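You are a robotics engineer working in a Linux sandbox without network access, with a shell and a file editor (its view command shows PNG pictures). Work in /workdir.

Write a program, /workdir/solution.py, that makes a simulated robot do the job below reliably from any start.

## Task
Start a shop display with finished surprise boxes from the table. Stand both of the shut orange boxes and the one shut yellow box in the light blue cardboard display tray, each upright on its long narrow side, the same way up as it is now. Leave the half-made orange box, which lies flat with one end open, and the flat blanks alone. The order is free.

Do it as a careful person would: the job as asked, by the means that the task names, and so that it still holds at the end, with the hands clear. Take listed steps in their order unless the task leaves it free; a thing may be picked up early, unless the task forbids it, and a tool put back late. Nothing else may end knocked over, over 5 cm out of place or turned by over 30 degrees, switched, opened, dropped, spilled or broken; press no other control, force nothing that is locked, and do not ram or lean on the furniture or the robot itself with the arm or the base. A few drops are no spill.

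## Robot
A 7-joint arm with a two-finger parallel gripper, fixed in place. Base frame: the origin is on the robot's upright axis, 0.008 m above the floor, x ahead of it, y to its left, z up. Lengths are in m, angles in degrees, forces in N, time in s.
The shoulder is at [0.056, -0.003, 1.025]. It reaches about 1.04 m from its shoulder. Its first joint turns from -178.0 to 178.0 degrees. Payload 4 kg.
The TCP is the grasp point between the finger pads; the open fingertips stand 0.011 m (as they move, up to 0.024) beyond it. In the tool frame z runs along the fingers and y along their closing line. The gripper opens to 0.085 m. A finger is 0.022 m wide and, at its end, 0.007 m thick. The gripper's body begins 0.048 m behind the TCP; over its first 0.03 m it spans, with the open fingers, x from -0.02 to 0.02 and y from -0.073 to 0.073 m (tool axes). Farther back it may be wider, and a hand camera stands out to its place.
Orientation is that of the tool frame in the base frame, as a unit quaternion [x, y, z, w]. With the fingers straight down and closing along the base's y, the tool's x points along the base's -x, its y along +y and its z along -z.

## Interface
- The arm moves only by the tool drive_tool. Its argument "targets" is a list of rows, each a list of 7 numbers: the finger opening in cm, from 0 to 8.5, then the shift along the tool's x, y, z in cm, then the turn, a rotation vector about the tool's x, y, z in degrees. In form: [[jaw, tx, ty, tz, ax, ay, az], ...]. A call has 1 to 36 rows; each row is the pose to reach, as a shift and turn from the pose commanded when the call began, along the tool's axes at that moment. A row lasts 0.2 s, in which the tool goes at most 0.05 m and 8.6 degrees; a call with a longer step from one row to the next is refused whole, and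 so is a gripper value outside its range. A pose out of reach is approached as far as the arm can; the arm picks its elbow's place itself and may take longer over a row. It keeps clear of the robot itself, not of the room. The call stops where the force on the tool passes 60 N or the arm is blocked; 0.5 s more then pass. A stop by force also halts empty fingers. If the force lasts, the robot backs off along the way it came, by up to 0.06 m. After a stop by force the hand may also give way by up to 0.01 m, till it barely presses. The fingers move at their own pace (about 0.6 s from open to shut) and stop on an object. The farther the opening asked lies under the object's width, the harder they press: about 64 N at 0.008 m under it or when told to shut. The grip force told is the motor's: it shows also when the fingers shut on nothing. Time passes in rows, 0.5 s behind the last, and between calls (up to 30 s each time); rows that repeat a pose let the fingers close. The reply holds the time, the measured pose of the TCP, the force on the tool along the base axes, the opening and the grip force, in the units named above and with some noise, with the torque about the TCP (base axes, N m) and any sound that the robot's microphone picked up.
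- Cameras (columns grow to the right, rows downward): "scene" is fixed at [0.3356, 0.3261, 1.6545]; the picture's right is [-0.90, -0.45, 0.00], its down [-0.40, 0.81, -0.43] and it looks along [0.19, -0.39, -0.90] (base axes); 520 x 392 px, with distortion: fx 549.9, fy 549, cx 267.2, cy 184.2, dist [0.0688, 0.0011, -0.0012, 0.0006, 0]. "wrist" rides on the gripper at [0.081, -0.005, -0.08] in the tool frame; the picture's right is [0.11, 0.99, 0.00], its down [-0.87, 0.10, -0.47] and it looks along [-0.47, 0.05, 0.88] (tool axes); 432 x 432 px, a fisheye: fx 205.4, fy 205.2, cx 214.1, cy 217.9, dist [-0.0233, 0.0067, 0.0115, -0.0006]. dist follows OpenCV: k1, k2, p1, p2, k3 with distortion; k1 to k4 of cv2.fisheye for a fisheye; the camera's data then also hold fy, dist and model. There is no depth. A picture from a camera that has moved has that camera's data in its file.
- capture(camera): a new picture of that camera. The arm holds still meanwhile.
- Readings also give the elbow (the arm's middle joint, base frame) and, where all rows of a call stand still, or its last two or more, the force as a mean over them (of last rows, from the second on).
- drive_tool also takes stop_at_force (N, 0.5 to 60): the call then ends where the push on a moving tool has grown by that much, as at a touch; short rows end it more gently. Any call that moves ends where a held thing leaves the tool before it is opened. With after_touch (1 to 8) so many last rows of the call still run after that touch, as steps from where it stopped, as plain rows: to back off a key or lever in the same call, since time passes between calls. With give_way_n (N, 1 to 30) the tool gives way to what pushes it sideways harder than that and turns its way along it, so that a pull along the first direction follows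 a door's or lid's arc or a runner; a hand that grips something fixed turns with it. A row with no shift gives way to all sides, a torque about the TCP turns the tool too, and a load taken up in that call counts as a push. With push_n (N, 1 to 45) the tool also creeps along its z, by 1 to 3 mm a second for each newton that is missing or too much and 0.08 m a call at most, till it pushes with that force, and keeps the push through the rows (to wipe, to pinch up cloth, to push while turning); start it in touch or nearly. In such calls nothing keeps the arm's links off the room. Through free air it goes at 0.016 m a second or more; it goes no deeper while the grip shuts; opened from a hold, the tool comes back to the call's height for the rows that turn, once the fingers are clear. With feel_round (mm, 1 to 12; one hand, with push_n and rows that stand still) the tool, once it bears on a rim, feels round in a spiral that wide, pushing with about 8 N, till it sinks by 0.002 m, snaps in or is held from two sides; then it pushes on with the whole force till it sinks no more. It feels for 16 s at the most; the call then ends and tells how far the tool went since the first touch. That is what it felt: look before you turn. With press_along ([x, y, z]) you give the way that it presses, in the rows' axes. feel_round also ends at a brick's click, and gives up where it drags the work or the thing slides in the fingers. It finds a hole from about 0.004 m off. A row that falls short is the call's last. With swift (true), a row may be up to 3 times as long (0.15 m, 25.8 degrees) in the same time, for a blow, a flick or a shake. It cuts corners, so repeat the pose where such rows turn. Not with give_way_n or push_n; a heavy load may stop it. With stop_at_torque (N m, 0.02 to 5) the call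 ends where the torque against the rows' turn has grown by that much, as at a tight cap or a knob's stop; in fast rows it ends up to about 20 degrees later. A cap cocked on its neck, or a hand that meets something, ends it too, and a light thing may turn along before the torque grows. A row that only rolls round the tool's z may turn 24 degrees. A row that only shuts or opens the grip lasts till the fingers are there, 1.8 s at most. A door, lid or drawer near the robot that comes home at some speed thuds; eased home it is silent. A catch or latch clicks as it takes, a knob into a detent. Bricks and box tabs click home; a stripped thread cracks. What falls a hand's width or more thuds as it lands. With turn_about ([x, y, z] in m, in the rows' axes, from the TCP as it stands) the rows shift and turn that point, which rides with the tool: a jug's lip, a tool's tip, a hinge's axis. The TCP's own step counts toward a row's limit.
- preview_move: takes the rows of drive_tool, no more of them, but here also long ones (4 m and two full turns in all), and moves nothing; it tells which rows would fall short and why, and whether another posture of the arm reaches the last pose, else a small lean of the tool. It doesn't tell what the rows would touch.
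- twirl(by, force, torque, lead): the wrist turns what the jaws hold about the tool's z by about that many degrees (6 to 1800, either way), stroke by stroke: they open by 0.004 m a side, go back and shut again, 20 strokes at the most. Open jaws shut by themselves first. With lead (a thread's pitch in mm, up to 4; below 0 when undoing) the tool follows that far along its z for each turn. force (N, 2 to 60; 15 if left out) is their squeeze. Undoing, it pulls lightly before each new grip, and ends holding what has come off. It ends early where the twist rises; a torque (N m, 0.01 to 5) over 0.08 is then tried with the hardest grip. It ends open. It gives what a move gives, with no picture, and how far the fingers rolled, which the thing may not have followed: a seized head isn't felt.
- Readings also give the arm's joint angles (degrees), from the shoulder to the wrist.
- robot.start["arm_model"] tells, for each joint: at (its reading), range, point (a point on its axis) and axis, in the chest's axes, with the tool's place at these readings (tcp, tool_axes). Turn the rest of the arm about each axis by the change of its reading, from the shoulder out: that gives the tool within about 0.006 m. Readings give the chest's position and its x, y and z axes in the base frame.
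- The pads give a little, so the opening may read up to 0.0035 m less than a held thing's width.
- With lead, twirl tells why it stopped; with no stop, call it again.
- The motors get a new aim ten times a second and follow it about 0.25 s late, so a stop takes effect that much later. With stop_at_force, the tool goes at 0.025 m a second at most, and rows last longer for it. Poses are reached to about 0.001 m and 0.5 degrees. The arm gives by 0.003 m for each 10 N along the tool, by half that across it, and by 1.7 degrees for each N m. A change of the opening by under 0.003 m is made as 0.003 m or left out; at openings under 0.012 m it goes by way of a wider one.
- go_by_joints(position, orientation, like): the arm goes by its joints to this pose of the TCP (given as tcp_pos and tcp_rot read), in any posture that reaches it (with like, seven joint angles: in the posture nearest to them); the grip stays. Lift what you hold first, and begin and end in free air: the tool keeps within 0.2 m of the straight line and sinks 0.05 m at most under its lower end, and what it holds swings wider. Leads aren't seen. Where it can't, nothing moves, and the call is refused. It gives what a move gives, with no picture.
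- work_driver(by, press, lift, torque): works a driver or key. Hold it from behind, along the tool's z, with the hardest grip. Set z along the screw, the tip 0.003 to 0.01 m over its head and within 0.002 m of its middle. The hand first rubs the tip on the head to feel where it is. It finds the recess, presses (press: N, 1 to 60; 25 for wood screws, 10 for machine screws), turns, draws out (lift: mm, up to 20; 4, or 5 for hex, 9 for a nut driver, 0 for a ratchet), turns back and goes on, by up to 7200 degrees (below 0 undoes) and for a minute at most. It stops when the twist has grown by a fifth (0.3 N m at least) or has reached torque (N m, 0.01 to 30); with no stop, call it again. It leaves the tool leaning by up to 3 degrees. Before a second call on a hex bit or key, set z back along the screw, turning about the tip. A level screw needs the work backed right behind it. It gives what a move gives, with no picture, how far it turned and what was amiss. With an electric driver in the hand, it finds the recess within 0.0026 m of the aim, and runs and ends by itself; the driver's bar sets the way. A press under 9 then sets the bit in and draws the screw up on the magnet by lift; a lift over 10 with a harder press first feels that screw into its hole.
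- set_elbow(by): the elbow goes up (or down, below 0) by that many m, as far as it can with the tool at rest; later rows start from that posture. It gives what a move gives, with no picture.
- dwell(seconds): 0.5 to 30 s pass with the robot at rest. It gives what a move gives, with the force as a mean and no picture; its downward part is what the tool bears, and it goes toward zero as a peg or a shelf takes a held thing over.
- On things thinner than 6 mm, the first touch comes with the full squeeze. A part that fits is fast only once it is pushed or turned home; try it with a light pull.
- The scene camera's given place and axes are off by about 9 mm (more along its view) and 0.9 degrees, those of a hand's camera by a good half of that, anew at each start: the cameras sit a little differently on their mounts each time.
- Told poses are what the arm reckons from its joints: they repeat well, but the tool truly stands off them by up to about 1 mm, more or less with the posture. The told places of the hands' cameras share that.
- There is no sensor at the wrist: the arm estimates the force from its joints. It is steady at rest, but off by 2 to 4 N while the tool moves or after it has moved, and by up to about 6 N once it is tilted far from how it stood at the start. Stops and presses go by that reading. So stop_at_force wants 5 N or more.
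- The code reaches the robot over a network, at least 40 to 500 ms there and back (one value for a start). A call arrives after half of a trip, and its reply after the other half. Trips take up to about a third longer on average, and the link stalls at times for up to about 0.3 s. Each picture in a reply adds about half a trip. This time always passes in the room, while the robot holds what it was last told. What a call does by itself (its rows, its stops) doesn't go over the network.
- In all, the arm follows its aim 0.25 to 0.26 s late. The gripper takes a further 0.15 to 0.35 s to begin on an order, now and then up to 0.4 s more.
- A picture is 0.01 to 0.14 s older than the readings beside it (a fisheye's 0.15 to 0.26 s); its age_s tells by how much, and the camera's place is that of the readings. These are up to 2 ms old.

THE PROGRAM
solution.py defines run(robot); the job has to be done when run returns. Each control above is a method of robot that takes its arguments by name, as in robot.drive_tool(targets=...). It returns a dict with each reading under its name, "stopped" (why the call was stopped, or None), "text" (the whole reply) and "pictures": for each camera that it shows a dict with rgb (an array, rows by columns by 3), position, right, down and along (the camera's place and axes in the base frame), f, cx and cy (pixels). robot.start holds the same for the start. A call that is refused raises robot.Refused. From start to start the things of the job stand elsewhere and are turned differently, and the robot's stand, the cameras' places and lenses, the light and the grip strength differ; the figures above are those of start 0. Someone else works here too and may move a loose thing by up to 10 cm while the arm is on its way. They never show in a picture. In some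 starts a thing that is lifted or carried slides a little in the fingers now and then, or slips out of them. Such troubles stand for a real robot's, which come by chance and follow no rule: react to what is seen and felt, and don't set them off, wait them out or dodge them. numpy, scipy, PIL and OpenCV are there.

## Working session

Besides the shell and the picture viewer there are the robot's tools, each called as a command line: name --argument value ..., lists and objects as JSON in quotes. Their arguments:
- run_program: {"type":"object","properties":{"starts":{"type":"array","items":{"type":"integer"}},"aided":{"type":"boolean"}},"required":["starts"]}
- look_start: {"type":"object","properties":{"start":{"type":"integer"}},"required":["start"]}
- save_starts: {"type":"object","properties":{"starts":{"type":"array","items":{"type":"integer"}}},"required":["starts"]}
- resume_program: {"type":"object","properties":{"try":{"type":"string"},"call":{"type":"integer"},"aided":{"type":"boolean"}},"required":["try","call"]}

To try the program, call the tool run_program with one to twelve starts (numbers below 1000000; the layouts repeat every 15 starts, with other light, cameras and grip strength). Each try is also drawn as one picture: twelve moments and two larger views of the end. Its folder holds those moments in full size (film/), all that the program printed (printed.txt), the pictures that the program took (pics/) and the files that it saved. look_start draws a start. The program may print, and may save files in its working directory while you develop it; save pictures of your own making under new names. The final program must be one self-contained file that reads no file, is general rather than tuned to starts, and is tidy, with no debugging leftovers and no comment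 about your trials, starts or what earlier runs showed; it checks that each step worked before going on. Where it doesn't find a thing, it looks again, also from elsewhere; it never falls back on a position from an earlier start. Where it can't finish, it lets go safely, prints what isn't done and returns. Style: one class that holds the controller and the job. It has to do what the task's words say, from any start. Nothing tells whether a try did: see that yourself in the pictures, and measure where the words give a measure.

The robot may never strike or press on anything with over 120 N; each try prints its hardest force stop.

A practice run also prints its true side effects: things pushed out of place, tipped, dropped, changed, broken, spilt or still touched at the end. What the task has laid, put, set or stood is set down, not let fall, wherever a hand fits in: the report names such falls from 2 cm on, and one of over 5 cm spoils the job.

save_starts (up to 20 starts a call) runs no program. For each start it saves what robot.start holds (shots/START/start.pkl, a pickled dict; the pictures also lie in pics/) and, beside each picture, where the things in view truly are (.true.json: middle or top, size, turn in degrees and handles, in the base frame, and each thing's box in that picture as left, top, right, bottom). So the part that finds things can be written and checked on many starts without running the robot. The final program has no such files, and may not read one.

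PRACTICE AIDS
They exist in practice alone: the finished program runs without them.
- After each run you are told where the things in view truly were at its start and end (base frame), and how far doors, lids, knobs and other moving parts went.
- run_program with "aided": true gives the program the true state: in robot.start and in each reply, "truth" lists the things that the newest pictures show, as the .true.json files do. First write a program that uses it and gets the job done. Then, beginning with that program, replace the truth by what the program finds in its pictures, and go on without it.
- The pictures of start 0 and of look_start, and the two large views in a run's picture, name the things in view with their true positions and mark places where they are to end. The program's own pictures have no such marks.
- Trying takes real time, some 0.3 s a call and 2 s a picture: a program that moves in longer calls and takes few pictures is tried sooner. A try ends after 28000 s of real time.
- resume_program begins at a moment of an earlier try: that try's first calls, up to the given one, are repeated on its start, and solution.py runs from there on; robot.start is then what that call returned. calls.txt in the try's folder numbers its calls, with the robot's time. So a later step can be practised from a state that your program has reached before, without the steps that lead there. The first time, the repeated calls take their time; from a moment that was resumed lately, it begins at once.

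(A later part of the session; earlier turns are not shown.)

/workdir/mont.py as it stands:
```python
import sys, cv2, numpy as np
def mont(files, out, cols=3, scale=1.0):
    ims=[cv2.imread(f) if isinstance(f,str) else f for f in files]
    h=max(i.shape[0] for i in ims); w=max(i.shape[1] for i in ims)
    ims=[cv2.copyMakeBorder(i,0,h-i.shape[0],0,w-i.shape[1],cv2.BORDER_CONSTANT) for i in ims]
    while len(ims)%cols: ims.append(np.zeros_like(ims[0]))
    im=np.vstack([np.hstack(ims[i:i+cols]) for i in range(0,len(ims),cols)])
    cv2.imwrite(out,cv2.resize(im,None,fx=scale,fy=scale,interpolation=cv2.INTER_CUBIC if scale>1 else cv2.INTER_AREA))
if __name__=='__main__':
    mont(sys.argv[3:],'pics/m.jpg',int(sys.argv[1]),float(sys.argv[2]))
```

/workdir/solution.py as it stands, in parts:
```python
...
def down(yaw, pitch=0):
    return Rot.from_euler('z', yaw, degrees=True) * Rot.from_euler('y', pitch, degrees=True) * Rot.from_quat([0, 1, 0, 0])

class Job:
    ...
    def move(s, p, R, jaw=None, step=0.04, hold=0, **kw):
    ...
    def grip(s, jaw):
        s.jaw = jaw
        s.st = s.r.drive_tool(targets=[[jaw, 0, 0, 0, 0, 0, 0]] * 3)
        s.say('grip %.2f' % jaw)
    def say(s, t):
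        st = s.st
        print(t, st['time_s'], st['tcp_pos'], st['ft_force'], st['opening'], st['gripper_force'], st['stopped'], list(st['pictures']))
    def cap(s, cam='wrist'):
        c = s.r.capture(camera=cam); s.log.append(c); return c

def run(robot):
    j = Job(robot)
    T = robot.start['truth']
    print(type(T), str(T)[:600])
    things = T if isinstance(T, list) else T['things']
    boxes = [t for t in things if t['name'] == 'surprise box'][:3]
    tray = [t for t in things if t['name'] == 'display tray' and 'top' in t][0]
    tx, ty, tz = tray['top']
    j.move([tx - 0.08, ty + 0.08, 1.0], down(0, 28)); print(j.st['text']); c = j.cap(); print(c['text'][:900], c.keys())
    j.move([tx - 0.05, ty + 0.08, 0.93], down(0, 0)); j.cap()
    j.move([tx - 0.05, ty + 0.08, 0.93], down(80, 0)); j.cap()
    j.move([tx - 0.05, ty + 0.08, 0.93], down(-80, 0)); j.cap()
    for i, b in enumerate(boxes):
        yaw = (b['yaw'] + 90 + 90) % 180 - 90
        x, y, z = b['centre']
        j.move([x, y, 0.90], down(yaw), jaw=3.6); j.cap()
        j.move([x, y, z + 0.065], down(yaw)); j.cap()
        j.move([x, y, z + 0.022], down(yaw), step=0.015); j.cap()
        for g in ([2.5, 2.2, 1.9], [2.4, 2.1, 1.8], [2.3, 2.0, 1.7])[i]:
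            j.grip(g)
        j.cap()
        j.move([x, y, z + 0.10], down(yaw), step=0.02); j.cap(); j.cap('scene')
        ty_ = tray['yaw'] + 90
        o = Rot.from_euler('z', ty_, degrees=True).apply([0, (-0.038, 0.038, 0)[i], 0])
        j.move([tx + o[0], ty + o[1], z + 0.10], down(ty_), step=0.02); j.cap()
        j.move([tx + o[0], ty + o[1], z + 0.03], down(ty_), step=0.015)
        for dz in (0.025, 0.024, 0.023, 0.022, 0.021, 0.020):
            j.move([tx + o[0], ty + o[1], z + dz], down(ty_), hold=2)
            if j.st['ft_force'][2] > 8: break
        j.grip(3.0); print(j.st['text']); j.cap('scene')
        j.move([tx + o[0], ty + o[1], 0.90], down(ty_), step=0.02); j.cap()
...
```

View /workdir/pics/m.jpg

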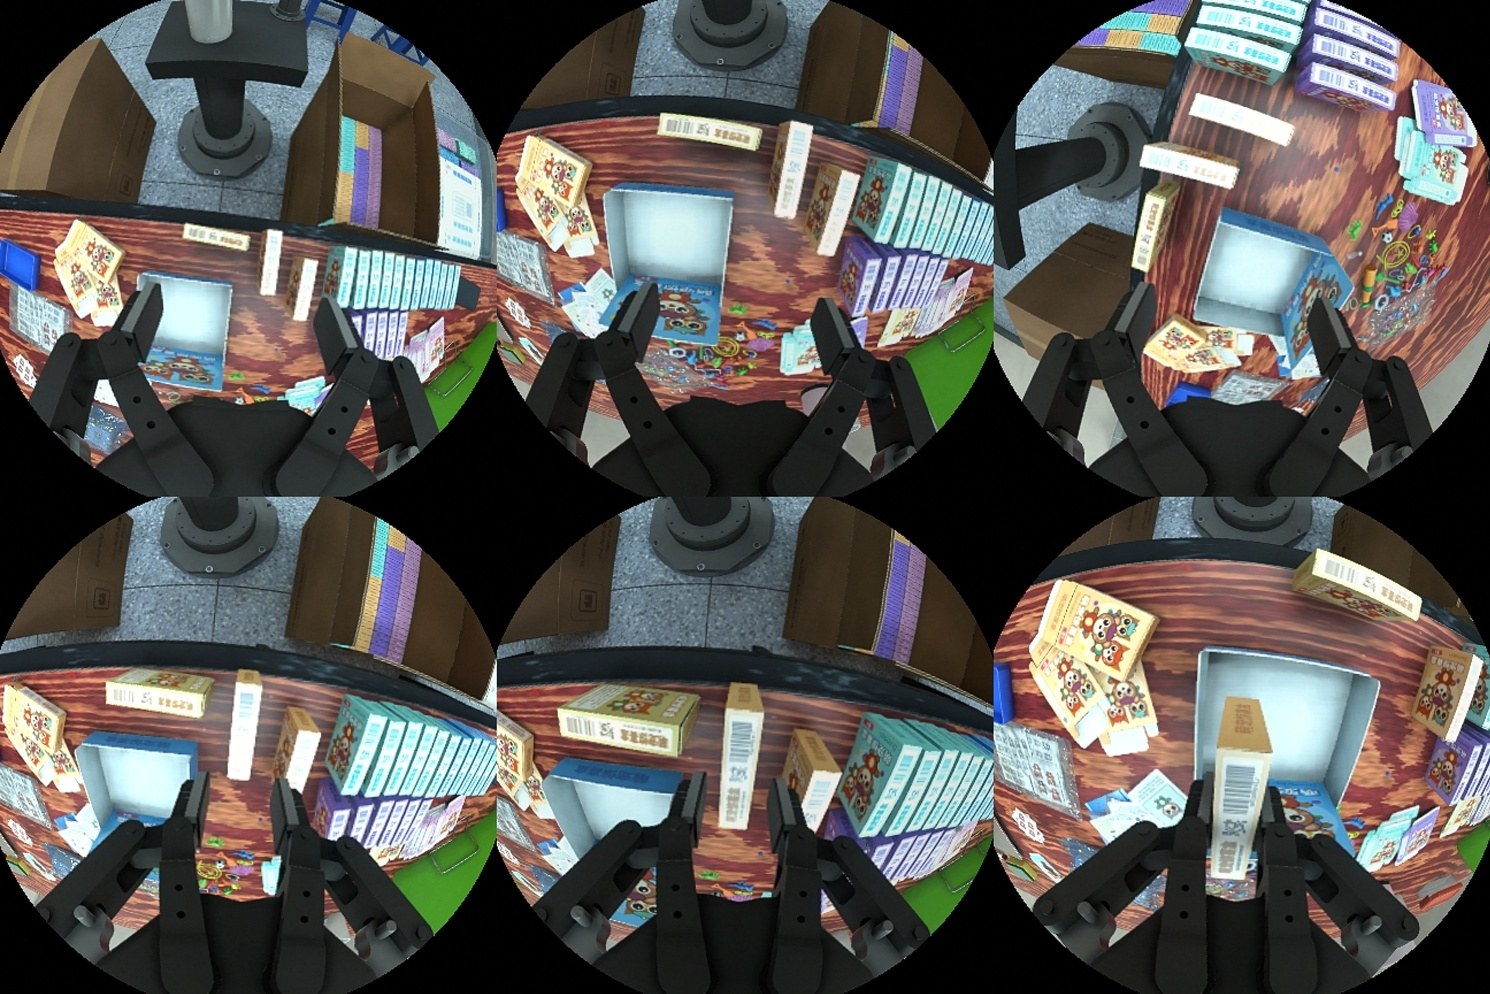

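```bash
cd /workdir; python3 - <<'E'
import cv2, pickle
from mont import mont
P='runs/002_start0/pics/'
mont([cv2.imread(P+f'{n:03d}_wrist.png')[130:380,100:330] for n in (16,21,23,39,46,51,53,69)],'pics/m.jpg',4,1.6)
for s in range(20):
    d=pickle.load(open(f'shots/{s}/start.pkl','rb')); print(s,d['joint angles'], d['pictures']['wrist']['along'], d['pictures']['wrist']['right'])
L=pickle.load(open('runs/002_start0/log.pkl','rb'))
for c in L[13:22]:
    print([ (t['centre'],t['yaw'],t['tilt'],t['size']) for t in c['truth'] if t['name']=='surprise box'][:2])
E
```

```text
0 [-56.4, 22.9, -98.5, 88.6, 22.7, 94.6, 139.1] [ 0.4708  0.0568 -0.8804] [-0.1134  0.9935  0.0035]
1 [-4.4, 29.4, -41.9, 66.1, 19.1, 91.1, 146.8] [ 0.4948 -0.0659 -0.8665] [ 0.1124  0.9936 -0.0114]
2 [-113.3, -27.6, -72.0, 88.8, -26.5, 99.2, -141.1] [ 0.4    -0.0321 -0.916 ] [-0.0169  0.999  -0.0424]
3 [-1.5, 26.9, 34.9, 75.4, -15.1, 82.3, -144.4] [ 0.4009 -0.0199 -0.9159] [ 0.0411  0.9992 -0.0038]
4 [35.3, 11.9, -8.9, 85.6, 1.8, 82.6, 135.8] [ 0.4195  0.0507 -0.9063] [-0.1009  0.9949  0.009 ]
5 [46.8, 8.9, 0.2, 81.0, 0.0, 90.2, 133.4] [ 0.4132  0.0247 -0.9103] [0.0587 0.9968 0.0537]
6 [-4.4, 12.8, 28.9, 78.0, -6.2, 90.7, -147.3] [ 0.4402  0.0457 -0.8967] [0.0245 0.9977 0.063 ]
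7 [120.5, -46.2, 80.9, 92.8, 45.6, 94.4, 141.1] [ 0.4837  0.0109 -0.8752] [-0.0084  0.9999  0.0077]
8 [-26.1, 13.2, 16.8, 80.6, -3.8, 86.7, -137.2] [ 0.3914  0.0365 -0.9195] [0.0026 0.9991 0.0408]
9 [22.6, 9.3, -12.4, 78.5, 2.0, 92.5, 145.2] [ 0.3795  0.0544 -0.9236] [0.0174 0.9977 0.0658]
10 [-15.4, 13.0, 23.2, 75.4, -5.1, 92.5, -142.2] [ 0.4478  0.0207 -0.8939] [-4.52e-02  9.99e-01  5.00e-04]
11 [6.6, 13.2, 32.2, 86.4, -7.0, 82.4, -154.2] [ 0.3741  0.0319 -0.9268] [0.0533 0.997  0.0558]
12 [-26.3, 14.2, 24.3, 80.0, -5.8, 87.1, -129.8] [ 0.3579  0.0459 -0.9326] [-0.0495  0.9984  0.0302]
13 [-0.1, 14.3, 38.0, 86.1, -9.0, 82.7, -141.5] [ 0.47   -0.0647 -0.8802] [ 0.0607  0.9973 -0.041 ]
14 [107.3, -19.6, 75.4, 91.9, 19.0, 93.1, 148.3] [ 0.3697 -0.0547 -0.9275] [ 0.0578  0.9977 -0.0358]
15 [-44.5, 25.8, -65.4, 91.6, 23.8, 78.1, 156.3] [ 0.4996 -0.0389 -0.8654] [ 0.0587  0.9982 -0.0109]
16 [10.7, 15.2, 40.1, 92.0, -10.0, 76.4, -149.3] [ 0.4581  0.0182 -0.8887] [0.0524 0.9975 0.0474]
17 [4.5, 12.6, 31.4, 77.5, -6.6, 91.5, -153.9] [ 0.4327 -0.0621 -0.8994] [-0.0287  0.9961 -0.0826]
18 [-6.7, 13.0, 27.6, 82.0, -6.0, 86.5, -145.9] [ 0.4122  0.0249 -0.9108] [-5.950e-02  9.983e-01  4.000e-04]
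19 [-2.5, 12.1, 17.3, 83.6, -3.6, 84.8, -160.2] [ 0.3808 -0.0647 -0.9224] [ 0.0327  0.9979 -0.0565]
[([0.659, -0.006, 0.776], -92.0, 0, [0.02, 0.088, 0.064]), ([0.587, 0.208, 0.774], -94.0, 0, [0.02, 0.088, 0.064])]
[([0.659, -0.006, 0.776], -92.0, 0, [0.02, 0.088, 0.064]), ([0.587, 0.208, 0.774], -94.0, 0, [0.02, 0.088, 0.064])]
[([0.659, -0.006, 0.776], -92.0, 0, [0.02, 0.088, 0.064]), ([0.587, 0.208, 0.774], -94.0, 0, [0.02, 0.088, 0.064])]
[([0.659, -0.006, 0.776], -92.0, 0, [0.02, 0.088, 0.064]), ([0.587, 0.208, 0.774], -94.0, 0, [0.02, 0.088, 0.064])]
[([0.659, -0.006, 0.776], -92.0, 0, [0.02, 0.088, 0.064]), ([0.586, 0.208, 0.852], -94.0, 1, [0.02, 0.088, 0.064])]
[([0.659, -0.006, 0.776], -92.0, 0, [0.02, 0.088, 0.064]), ([0.586, 0.208, 0.852], -94.0, 1, [0.02, 0.088, 0.064])]
[([0.659, -0.006, 0.776], -92.0, 0, [0.02, 0.088, 0.064]), ([0.66, 0.069, 0.851], -92.0, 0, [0.02, 0.088, 0.064])]
[([0.659, -0.006, 0.776], -92.0, 0, [0.02, 0.088, 0.064]), ([0.659, 0.07, 0.776], -92.0, 0, [0.02, 0.088, 0.064])]
[([0.659, -0.006, 0.776], -92.0, 0, [0.02, 0.088, 0.064]), ([0.659, 0.07, 0.776], -92.0, 0, [0.02, 0.088, 0.064])]
```

View /workdir/pics/m.jpg

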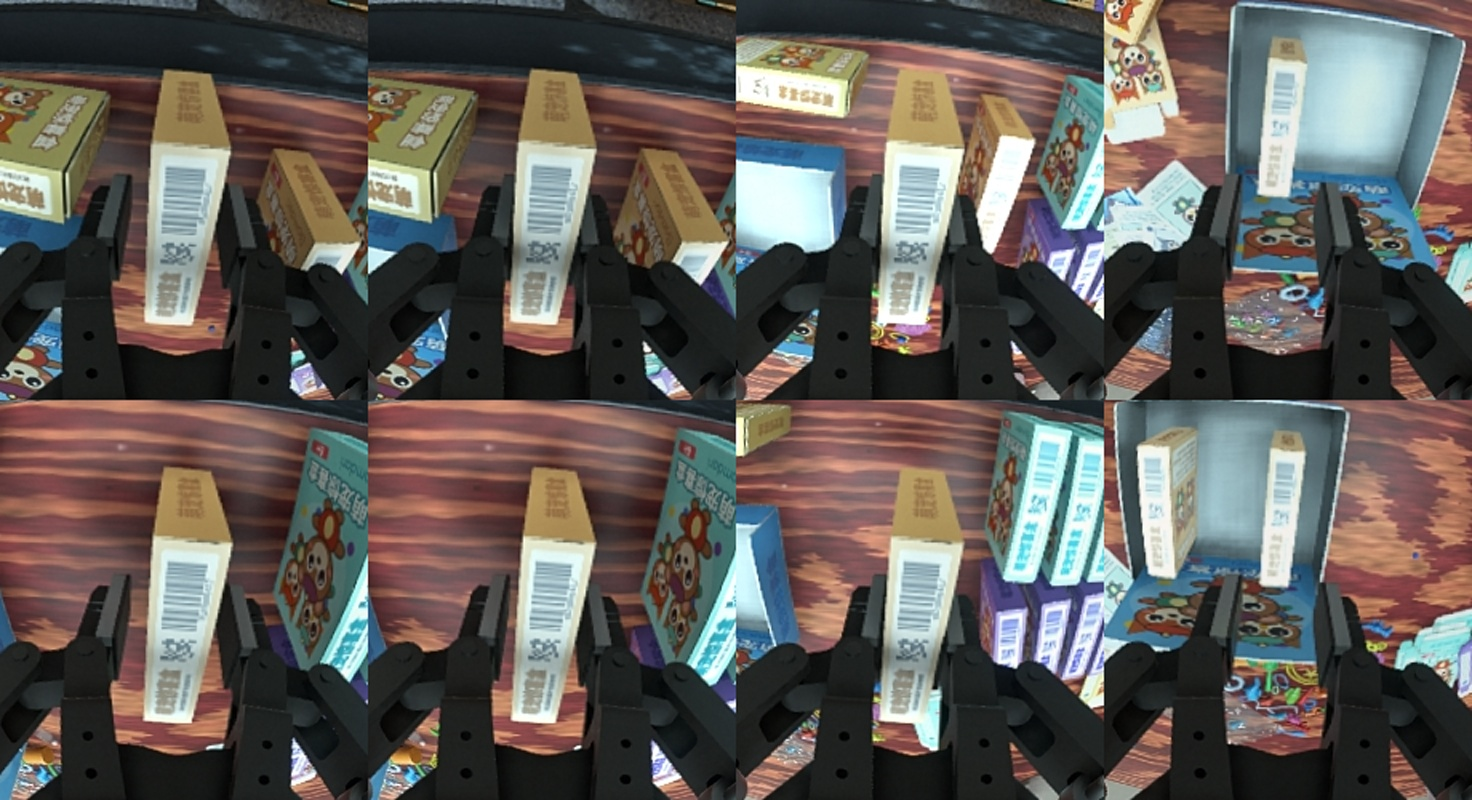

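```bash
cd /workdir; python3 - <<'E'
src=open('solution.py').read()
head=src[:src.index('def run')]
open('exp_head.py','w').write(head)
open('solution.py','w').write(head.replace("print(t, st","(lambda *a:0)(t, st")+'''
def run(robot):
    j = Job(robot)
    things = robot.start['truth']
    boxes = [t for t in things if t['name'] == 'surprise box'][:3]
    for i, b in enumerate(boxes[:2]):
        yaw = (b['yaw'] + 90 + 90) % 180 - 90
        x, y, z = b['centre']
        j.move([x, y, 0.90], down(yaw), jaw=3.4)
        j.move([x, y, z + 0.065], down(yaw))
        c = j.cap()
        b = min([t for t in c['truth'] if t['name'] == 'surprise box'], key=lambda t: np.hypot(t['centre'][0]-x, t['centre'][1]-y))
        if np.hypot(b['centre'][0]-x, b['centre'][1]-y) > 0.003:
            print('moved'); j.move([x, y, 0.90], down(yaw)); continue
        j.move([x, y, z + 0.022], down(yaw), step=0.015)
        out = []
        for g in ([2.1, 2.0, 1.9, 1.9, 1.8, 1.8, 1.7, 1.7, 1.6], [2.1, 2.0, 1.9, 1.8, 1.7, 1.6, 1.5, 1.4, 1.2])[i]:
            j.grip(g); a = j.st; j.grip(g)
            out.append((g, a['opening'], a['gripper_force'], j.st['gripper_force'], a['stopped'] and 'STOP'))
            j.grip(3.0)
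        print(out)
        j.move([x, y, 0.90], down(yaw), step=0.02)
''')
E
```

```text
(no output)
```

run_program --starts '[0,10]' --aided true

```text
start 0: the program ran to its end; ended at 94 s after 64 calls; force stops 0; side effects: box orange broken; picture: runs/003_start0/film.png
truly, at the start (base frame, m): surprise box middle [0.551, 0.155, 0.774], turned -92.0 degrees; display tray top [0.659, 0.032, 0.743], turned -92.0 degrees; surprise box middle [0.587, 0.208, 0.774], turned -94.0 degrees; surprise box middle [0.524, 0.076, 0.774], turned -6.0 degrees; yellow surprise box lid middle [0.528, 0.121, 0.774], turned to 0.0 degrees (shut 0.0, open 100.0)
truly, at the end (base frame, m): surprise box middle [0.552, 0.155, 0.774], turned -92.0 degrees; display tray top [0.659, 0.032, 0.743], turned -92.0 degrees; surprise box middle [0.587, 0.208, 0.774], turned -94.0 degrees; surprise box middle [0.524, 0.076, 0.774], turned -6.0 degrees; surprise box middle [0.565, 0.272, 0.774], turned -93.0 degrees; surprise box middle [0.567, 0.3, 0.774], turned -89.0 degrees; yellow surprise box lid middle [0.528, 0.121, 0.774], turned to 0.0 degrees (shut 0.0, open 100.0); surprise box middle [0.675, 0.277, 0.774], turned -82.0 degrees; surprise box middle [0.565, 0.325, 0.774], turned -88.0 degrees; surprise box middle [0.669, 0.307, 0.774], turned -81.0 degrees; surprise box middle [0.566, 0.35, 0.774], turned -89.0 degrees; surprise box middle [0.663, 0.335, 0.774], turned -83.0 degrees; surprise box middle [0.568, 0.374, 0.774], turned -89.0 degrees; surprise box middle [0.663, 0.36, 0.774], turned -81.0 degrees; surprise box middle [0.664, 0.385, 0.774], turned -81.0 degrees; surprise box middle [0.571, 0.401, 0.774], turned -89.0 degrees
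truly, parts that move: yellow surprise box lid turns from 0 (shut) to 100 (open) degrees: 0 at the start, 0 to 0 on the way, 0 at the end; yellow surprise box lid tab turns from 0 (shut) to 90 (open) degrees: 90 at the start, 90 to 90 on the way, 90 at the end
[(2.1, 0.0209, 0.1, 0.1, None), (2.0, 0.0201, 0.8, 1.0, None), (1.9, 0.0198, 3.8, 4.0, None), (1.9, 0.0201, 1.5, 1.9, None), (1.8, 0.0198, 8.1, 8.3, None), (1.8, 0.0198, 7.0, 6.9, None), (1.7, 0.0198, 10.7, 11.0, None), (1.7, 0.0198, 12.4, 11.8, None), (1.6, 0.0194, 17.5, 16.8, None)]
[(2.1, 0.0217, 0.1, 0.0, None), (2.0, 0.0205, 0.0, 0.1, None), (1.9, 0.0201, 1.5, 1.6, None), (1.8, 0.0198, 8.5, 8.4, None), (1.7, 0.0198, 11.2, 11.4, None), (1.6, 0.0186, 13.8, 13.8, None), (1.5, 0.0179, 16.8, 16.3, None), (1.4, 0.0175, 17.8, 17.7, None), (1.2, 0.016, 22.0, 22.1, None)]

start 10: the program ran to its end; ended at 92 s after 64 calls; force stops 0; side effects: none; picture: runs/003_start10/film.png
truly, at the start (base frame, m): surprise box middle [0.613, 0.14, 0.789], turned 83.0 degrees; display tray top [0.705, 0.011, 0.758], turned -90.0 degrees; surprise box middle [0.614, 0.191, 0.789], turned -93.0 degrees; surprise box middle [0.565, -0.021, 0.789], turned 0.0 degrees; half-made box bottom flap tab middle [0.593, -0.221, 0.782], turned to 0.0 degrees (shut 0.0, open 90.0); half-made box bottom flap middle [0.599, -0.208, 0.781], turned to 90.0 degrees (shut 0.0, open 100.0); half-made box barcode panel middle [0.594, -0.147, 0.769], turned to 90.0 degrees (shut 1.0, open 179.0); half-made box front panel middle [0.622, -0.16, 0.78], turned to 90.0 degrees (shut 1.0, open 179.0); rightmost orange flat box blank bottom flap tab middle [0.617, -0.256, 0.761], turned to 0.0 degrees (shut 0.0, open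 90.0); rightmost orange flat box blank bottom flap middle [0.629, -0.247, 0.761], turned to 90.0 degrees (shut 0.0, open 100.0); half-made box top lid tab middle [0.639, -0.125, 0.778], turned to 90.0 degrees (shut 0.0, open 90.0); half-made box side panel middle [0.651, -0.174, 0.771], turned to 90.0 degrees (shut 3.0, open 90.0); half-made box top lid middle [0.642, -0.12, 0.769], turned to -0.0 degrees (shut 0.0, open 100.0)
truly, at the end (base frame, m): surprise box middle [0.613, 0.14, 0.789], turned 83.0 degrees; display tray top [0.705, 0.011, 0.758], turned -90.0 degrees; surprise box middle [0.614, 0.191, 0.789], turned -93.0 degrees; surprise box middle [0.565, -0.021, 0.789], turned 0.0 degrees; rightmost orange surprise box lid middle [0.66, 0.189, 0.789], turned to 0.0 degrees (shut 0.0, open 100.0); surprise box middle [0.603, 0.247, 0.789], turned -91.0 degrees; leftmost orange surprise box lid middle [0.568, 0.146, 0.789], turned to 0.0 degrees (shut 0.0, open 100.0); surprise box middle [0.605, 0.275, 0.789], turned -87.0 degrees; surprise box middle [0.602, 0.3, 0.789], turned -86.0 degrees; surprise box middle [0.713, 0.256, 0.789], turned -80.0 degrees; surprise box middle [0.706, 0.285, 0.789], turned -79.0 degrees; surprise box middle [0.601, 0.325, 0.789], turned -87.0 degrees; surprise box middle [0.7, 0.313, 0.789], turned -81.0 degrees; surprise box middle [0.603, 0.349, 0.789], turned -87.0 degrees; surprise box middle [0.698, 0.338, 0.789], turned -79.0 degrees; yellow surprise box lid middle [0.564, 0.024, 0.789], turned to 0.0 degrees (shut 0.0, open 100.0)
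truly, parts that move: half-made box bottom flap tab turns from 0 (shut) to 90 (open) degrees: 0 at the start, 0 to 0 on the way, 0 at the end; half-made box bottom flap turns from 0 (shut) to 100 (open) degrees: 90 at the start, 90 to 90 on the way, 90 at the end; half-made box barcode panel turns from 1 (shut) to 179 (open) degrees: 90 at the start, 90 to 90 on the way, 90 at the end; half-made box front panel turns from 1 (shut) to 179 (open) degrees: 90 at the start, 90 to 90 on the way, 90 at the end; rightmost orange flat box blank bottom flap tab turns from 0 (shut) to 90 (open) degrees: 0 at the start, 0 to 0 on the way, 0 at the end; rightmost orange flat box blank bottom flap turns from 0 (shut) to 100 (open) degrees: 90 at the start, 90 to 90 on the way, 90 at the end; half-made box top lid tab turns from 0 (shut) to 90 (open) degrees: 90 at the start, 90 to 90 on the way, 90 at the end; half-made box side panel turns from 3 (shut) to 90 (open) degrees: 90 at the start, 90 to 90 on the way, 90 at the end
[(2.1, 0.0205, 0.0, 0.1, None), (2.0, 0.02, 0.9, 1.2, None), (1.9, 0.02, 3.1, 2.5, None), (1.9, 0.02, 4.1, 3.8, None), (1.8, 0.02, 6.5, 6.8, None), (1.8, 0.02, 4.2, 4.1, None), (1.7, 0.0196, 10.5, 9.7, None), (1.7, 0.0196, 7.3, 8.5, None), (1.6, 0.0196, 15.1, 14.6, None)]
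[(2.1, 0.0209, 0.1, 0.1, None), (2.0, 0.02, 0.0, 0.3, None), (1.9, 0.02, 3.3, 2.8, None), (1.8, 0.02, 6.8, 6.1, None), (1.7, 0.0196, 7.8, 7.4, None), (1.6, 0.0196, 14.8, 14.8, None), (1.5, 0.0196, 19.2, 19.6, None), (1.4, 0.0196, 23.2, 23.4, None), (1.2, 0.0196, 31.8, 31.6, None)]
```

```bash
cd /workdir; cat > aided.py <<'E'
import pickle
import numpy as np
from scipy.spatial.transform import Rotation as Rot

def attitude(yaw, pitch=0):
    return Rot.from_euler('ZY', [yaw, pitch], degrees=True) * Rot.from_quat([0, 1, 0, 0])
def wrap(a, p=360): return (a + p / 2) % p - p / 2

class Job:
    def __init__(s, robot):
        s.r = robot; s.st = robot.start; s.jaw = 8.5; s.log = []; s.yaw = 0.; s.pitch = 0.; s.f = open('trace.txt', 'w')
        s.log.append(dict(tag='start', st=robot.start, pictures=robot.start['pictures'], truth=robot.start['truth']))
    def take(s, st, tag):
        s.st = st
        y, p, _ = (Rot.from_quat(st['tcp_rot']) * Rot.from_quat([0, 1, 0, 0]).inv()).as_euler('ZYX', degrees=True)
        s.yaw += wrap(y - s.yaw); s.pitch = p
        extra = [l for l in st['text'].split('\n') if not l.startswith(('time_s', 'tcp_', 'ft_', 'opening', 'gripper_f', 'joint', 'elbow', 'chest', 'mean f'))]
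        print(tag, st['time_s'], st['tcp_pos'], round(s.yaw, 1), st['ft_force'], st['opening'], st['gripper_force'], st['joint angles'][6], st['elbow'][2], extra, file=s.f, flush=True)
        if extra and tag != 'set': print(tag, st['time_s'], st['tcp_pos'], st['opening'], str(extra)[:170])
    def move(s, p, yaw, pitch=0, jaw=None, step=0.04, tag='move', **kw):
        if jaw is not None: s.jaw = jaw
        a = np.r_[s.st['tcp_pos'], s.yaw, s.pitch]; b = np.r_[p, yaw, pitch]
        n = int(max(1, np.ceil(np.linalg.norm((b - a)[:3]) / step), np.ceil(np.linalg.norm((b - a)[3:]) / 7.5)))
        path = [a + (b - a) * k / n for k in range(1, n + 1)]
        for i in range(0, n, 20):
            p0 = np.array(s.st['tcp_pos']); Ri = Rot.from_quat(s.st['tcp_rot']).inv()
            rows = [[s.jaw, *(100 * Ri.apply(q[:3] - p0)), *np.degrees((Ri * attitude(*q[3:])).as_rotvec())] for q in path[i:i + 20]]
            s.take(s.r.drive_tool(targets=[[float(x) for x in r] for r in rows], **kw), tag)
            if s.st['stopped'] or np.linalg.norm(s.st['tcp_pos'] - path[min(i + 19, n - 1)][:3]) > 0.006: return False
        return True
    def grip(s, jaw):
        s.jaw = jaw
        s.take(s.r.drive_tool(targets=[[jaw, 0, 0, 0, 0, 0, 0]] * 3), 'grip')
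    def cap(s, tag, cam='wrist'):
        c = s.r.capture(camera=cam); s.log.append(dict(tag=tag, st=s.st, pictures=c['pictures'], truth=c['truth'])); return c['truth']
    def pick_yaw(s, xy, yaw, period):
        p = s.st['tcp_pos']
        q = s.st['joint angles'][6] - np.degrees(np.arctan2(xy[1], xy[0]) - np.arctan2(p[1], p[0]))
        c = [wrap(yaw, period) + k * period for k in range(-3, 4)]
        return min(c, key=lambda y: abs(y - s.yaw) + 30 * max(0, abs(q + y - s.yaw) - 172))

def run(robot):
    j = Job(robot)
    try: work(j, robot)
    finally: pickle.dump(j.log, open('log.pkl', 'wb'))

def work(j, robot):
    B = lambda T: [t for t in T if t['name'] == 'surprise box']
    TR = lambda T: [t for t in T if t['name'] == 'display tray' and 'top' in t]
    T = robot.start['truth']; tray = TR(T)[0]
    tx, ty, tz = tray['top']
    sg = -np.sign(robot.start['joint angles'][6])
    for dx, dy, h, yaw, pitch in [(-.06, 0, .24, 15, 0), (0, .10, .19, 10, 0), (-.01, -.06, .19, 10, 0), (-.10, .04, .17, 20, 20), (-.05, .04, .19, 90, -12), (-.10, .04, .19, 170, 0)]:
        j.move([tx + dx, ty + dy, tz + h], sg * yaw, pitch); T = j.cap('survey')
    j.move([tx - .05, ty, tz + .19], sg * 10)
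    order = [0, 1, 2]
    for n, i in enumerate(order):
        for attempt in range(4):
            b = B(T)[i]; x, y, z = b['centre']
            if b['tilt'] > 10: print('tilted', b); break
            yaw = j.pick_yaw((x, y), b['yaw'] + 90, 180)
            j.move([x, y, tz + .16], yaw, jaw=3.4); T = j.cap('look')
            if np.hypot(*(np.array(B(T)[i]['centre']) - b['centre'])[:2]) > .003: print('moved before look', b, B(T)[i]); continue
            j.move([x, y, z + 0.067], yaw); T2 = j.cap('hover')
            if min(np.hypot(*(np.array(t['centre']) - b['centre'])[:2]) for t in B(T2)) > .003:
                j.move([x, y, tz + .16], yaw); T = j.cap('look'); print('moved before hover', b, B(T)[i]); continue
            j.move([x, y, z + 0.021], yaw, step=0.01, stop_at_force=7); T2 = j.cap('around')
            j.grip(1.85)
            if j.st['gripper_force'] < 2.5 and j.st['opening'] > 0.0192: j.grip(2.6); j.grip(1.8)
            if j.st['gripper_force'] < 1:
                j.grip(3.4); j.move([x, y, tz + .16], yaw); T = j.cap('look'); print('empty', b, B(T)[i]); continue
            ok = j.move([x, y, z + 0.10], yaw, step=0.02, tag='lift'); T = j.cap('lifted')
            for k in range(2):
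                if not ok: break
                tray = (TR(T) or [tray])[0]
                o = np.array(tray['top']) + Rot.from_euler('z', tray['yaw'] + 90, degrees=True).apply([0, (n - 1) * (tray['size'][0] / 4 + .005), 0])
                yaw = j.pick_yaw(o, tray['yaw'] + 90, 360)
                ok = j.move([o[0], o[1], z + 0.10], yaw, step=0.02, tag='carry')
                if k == 0: T = j.cap('over')
            ok = ok and j.move([o[0], o[1], z + 0.04], yaw, step=0.015, tag='lower')
            if ok:
                j.move([o[0], o[1], z + 0.019], yaw, step=0.001, stop_at_force=5, tag='set'); j.cap('set')
                j.grip(2.7)
            j.move([*j.st['tcp_pos'][:2], tz + .16], j.yaw, step=0.02); T = j.cap('after')
            if ok: break
            print('lost', B(T)[i])
    j.move([tx - .03, ty, tz + .22], j.yaw); j.cap('end')
E
cp aided.py solution.py
```

```text
(no output)
```

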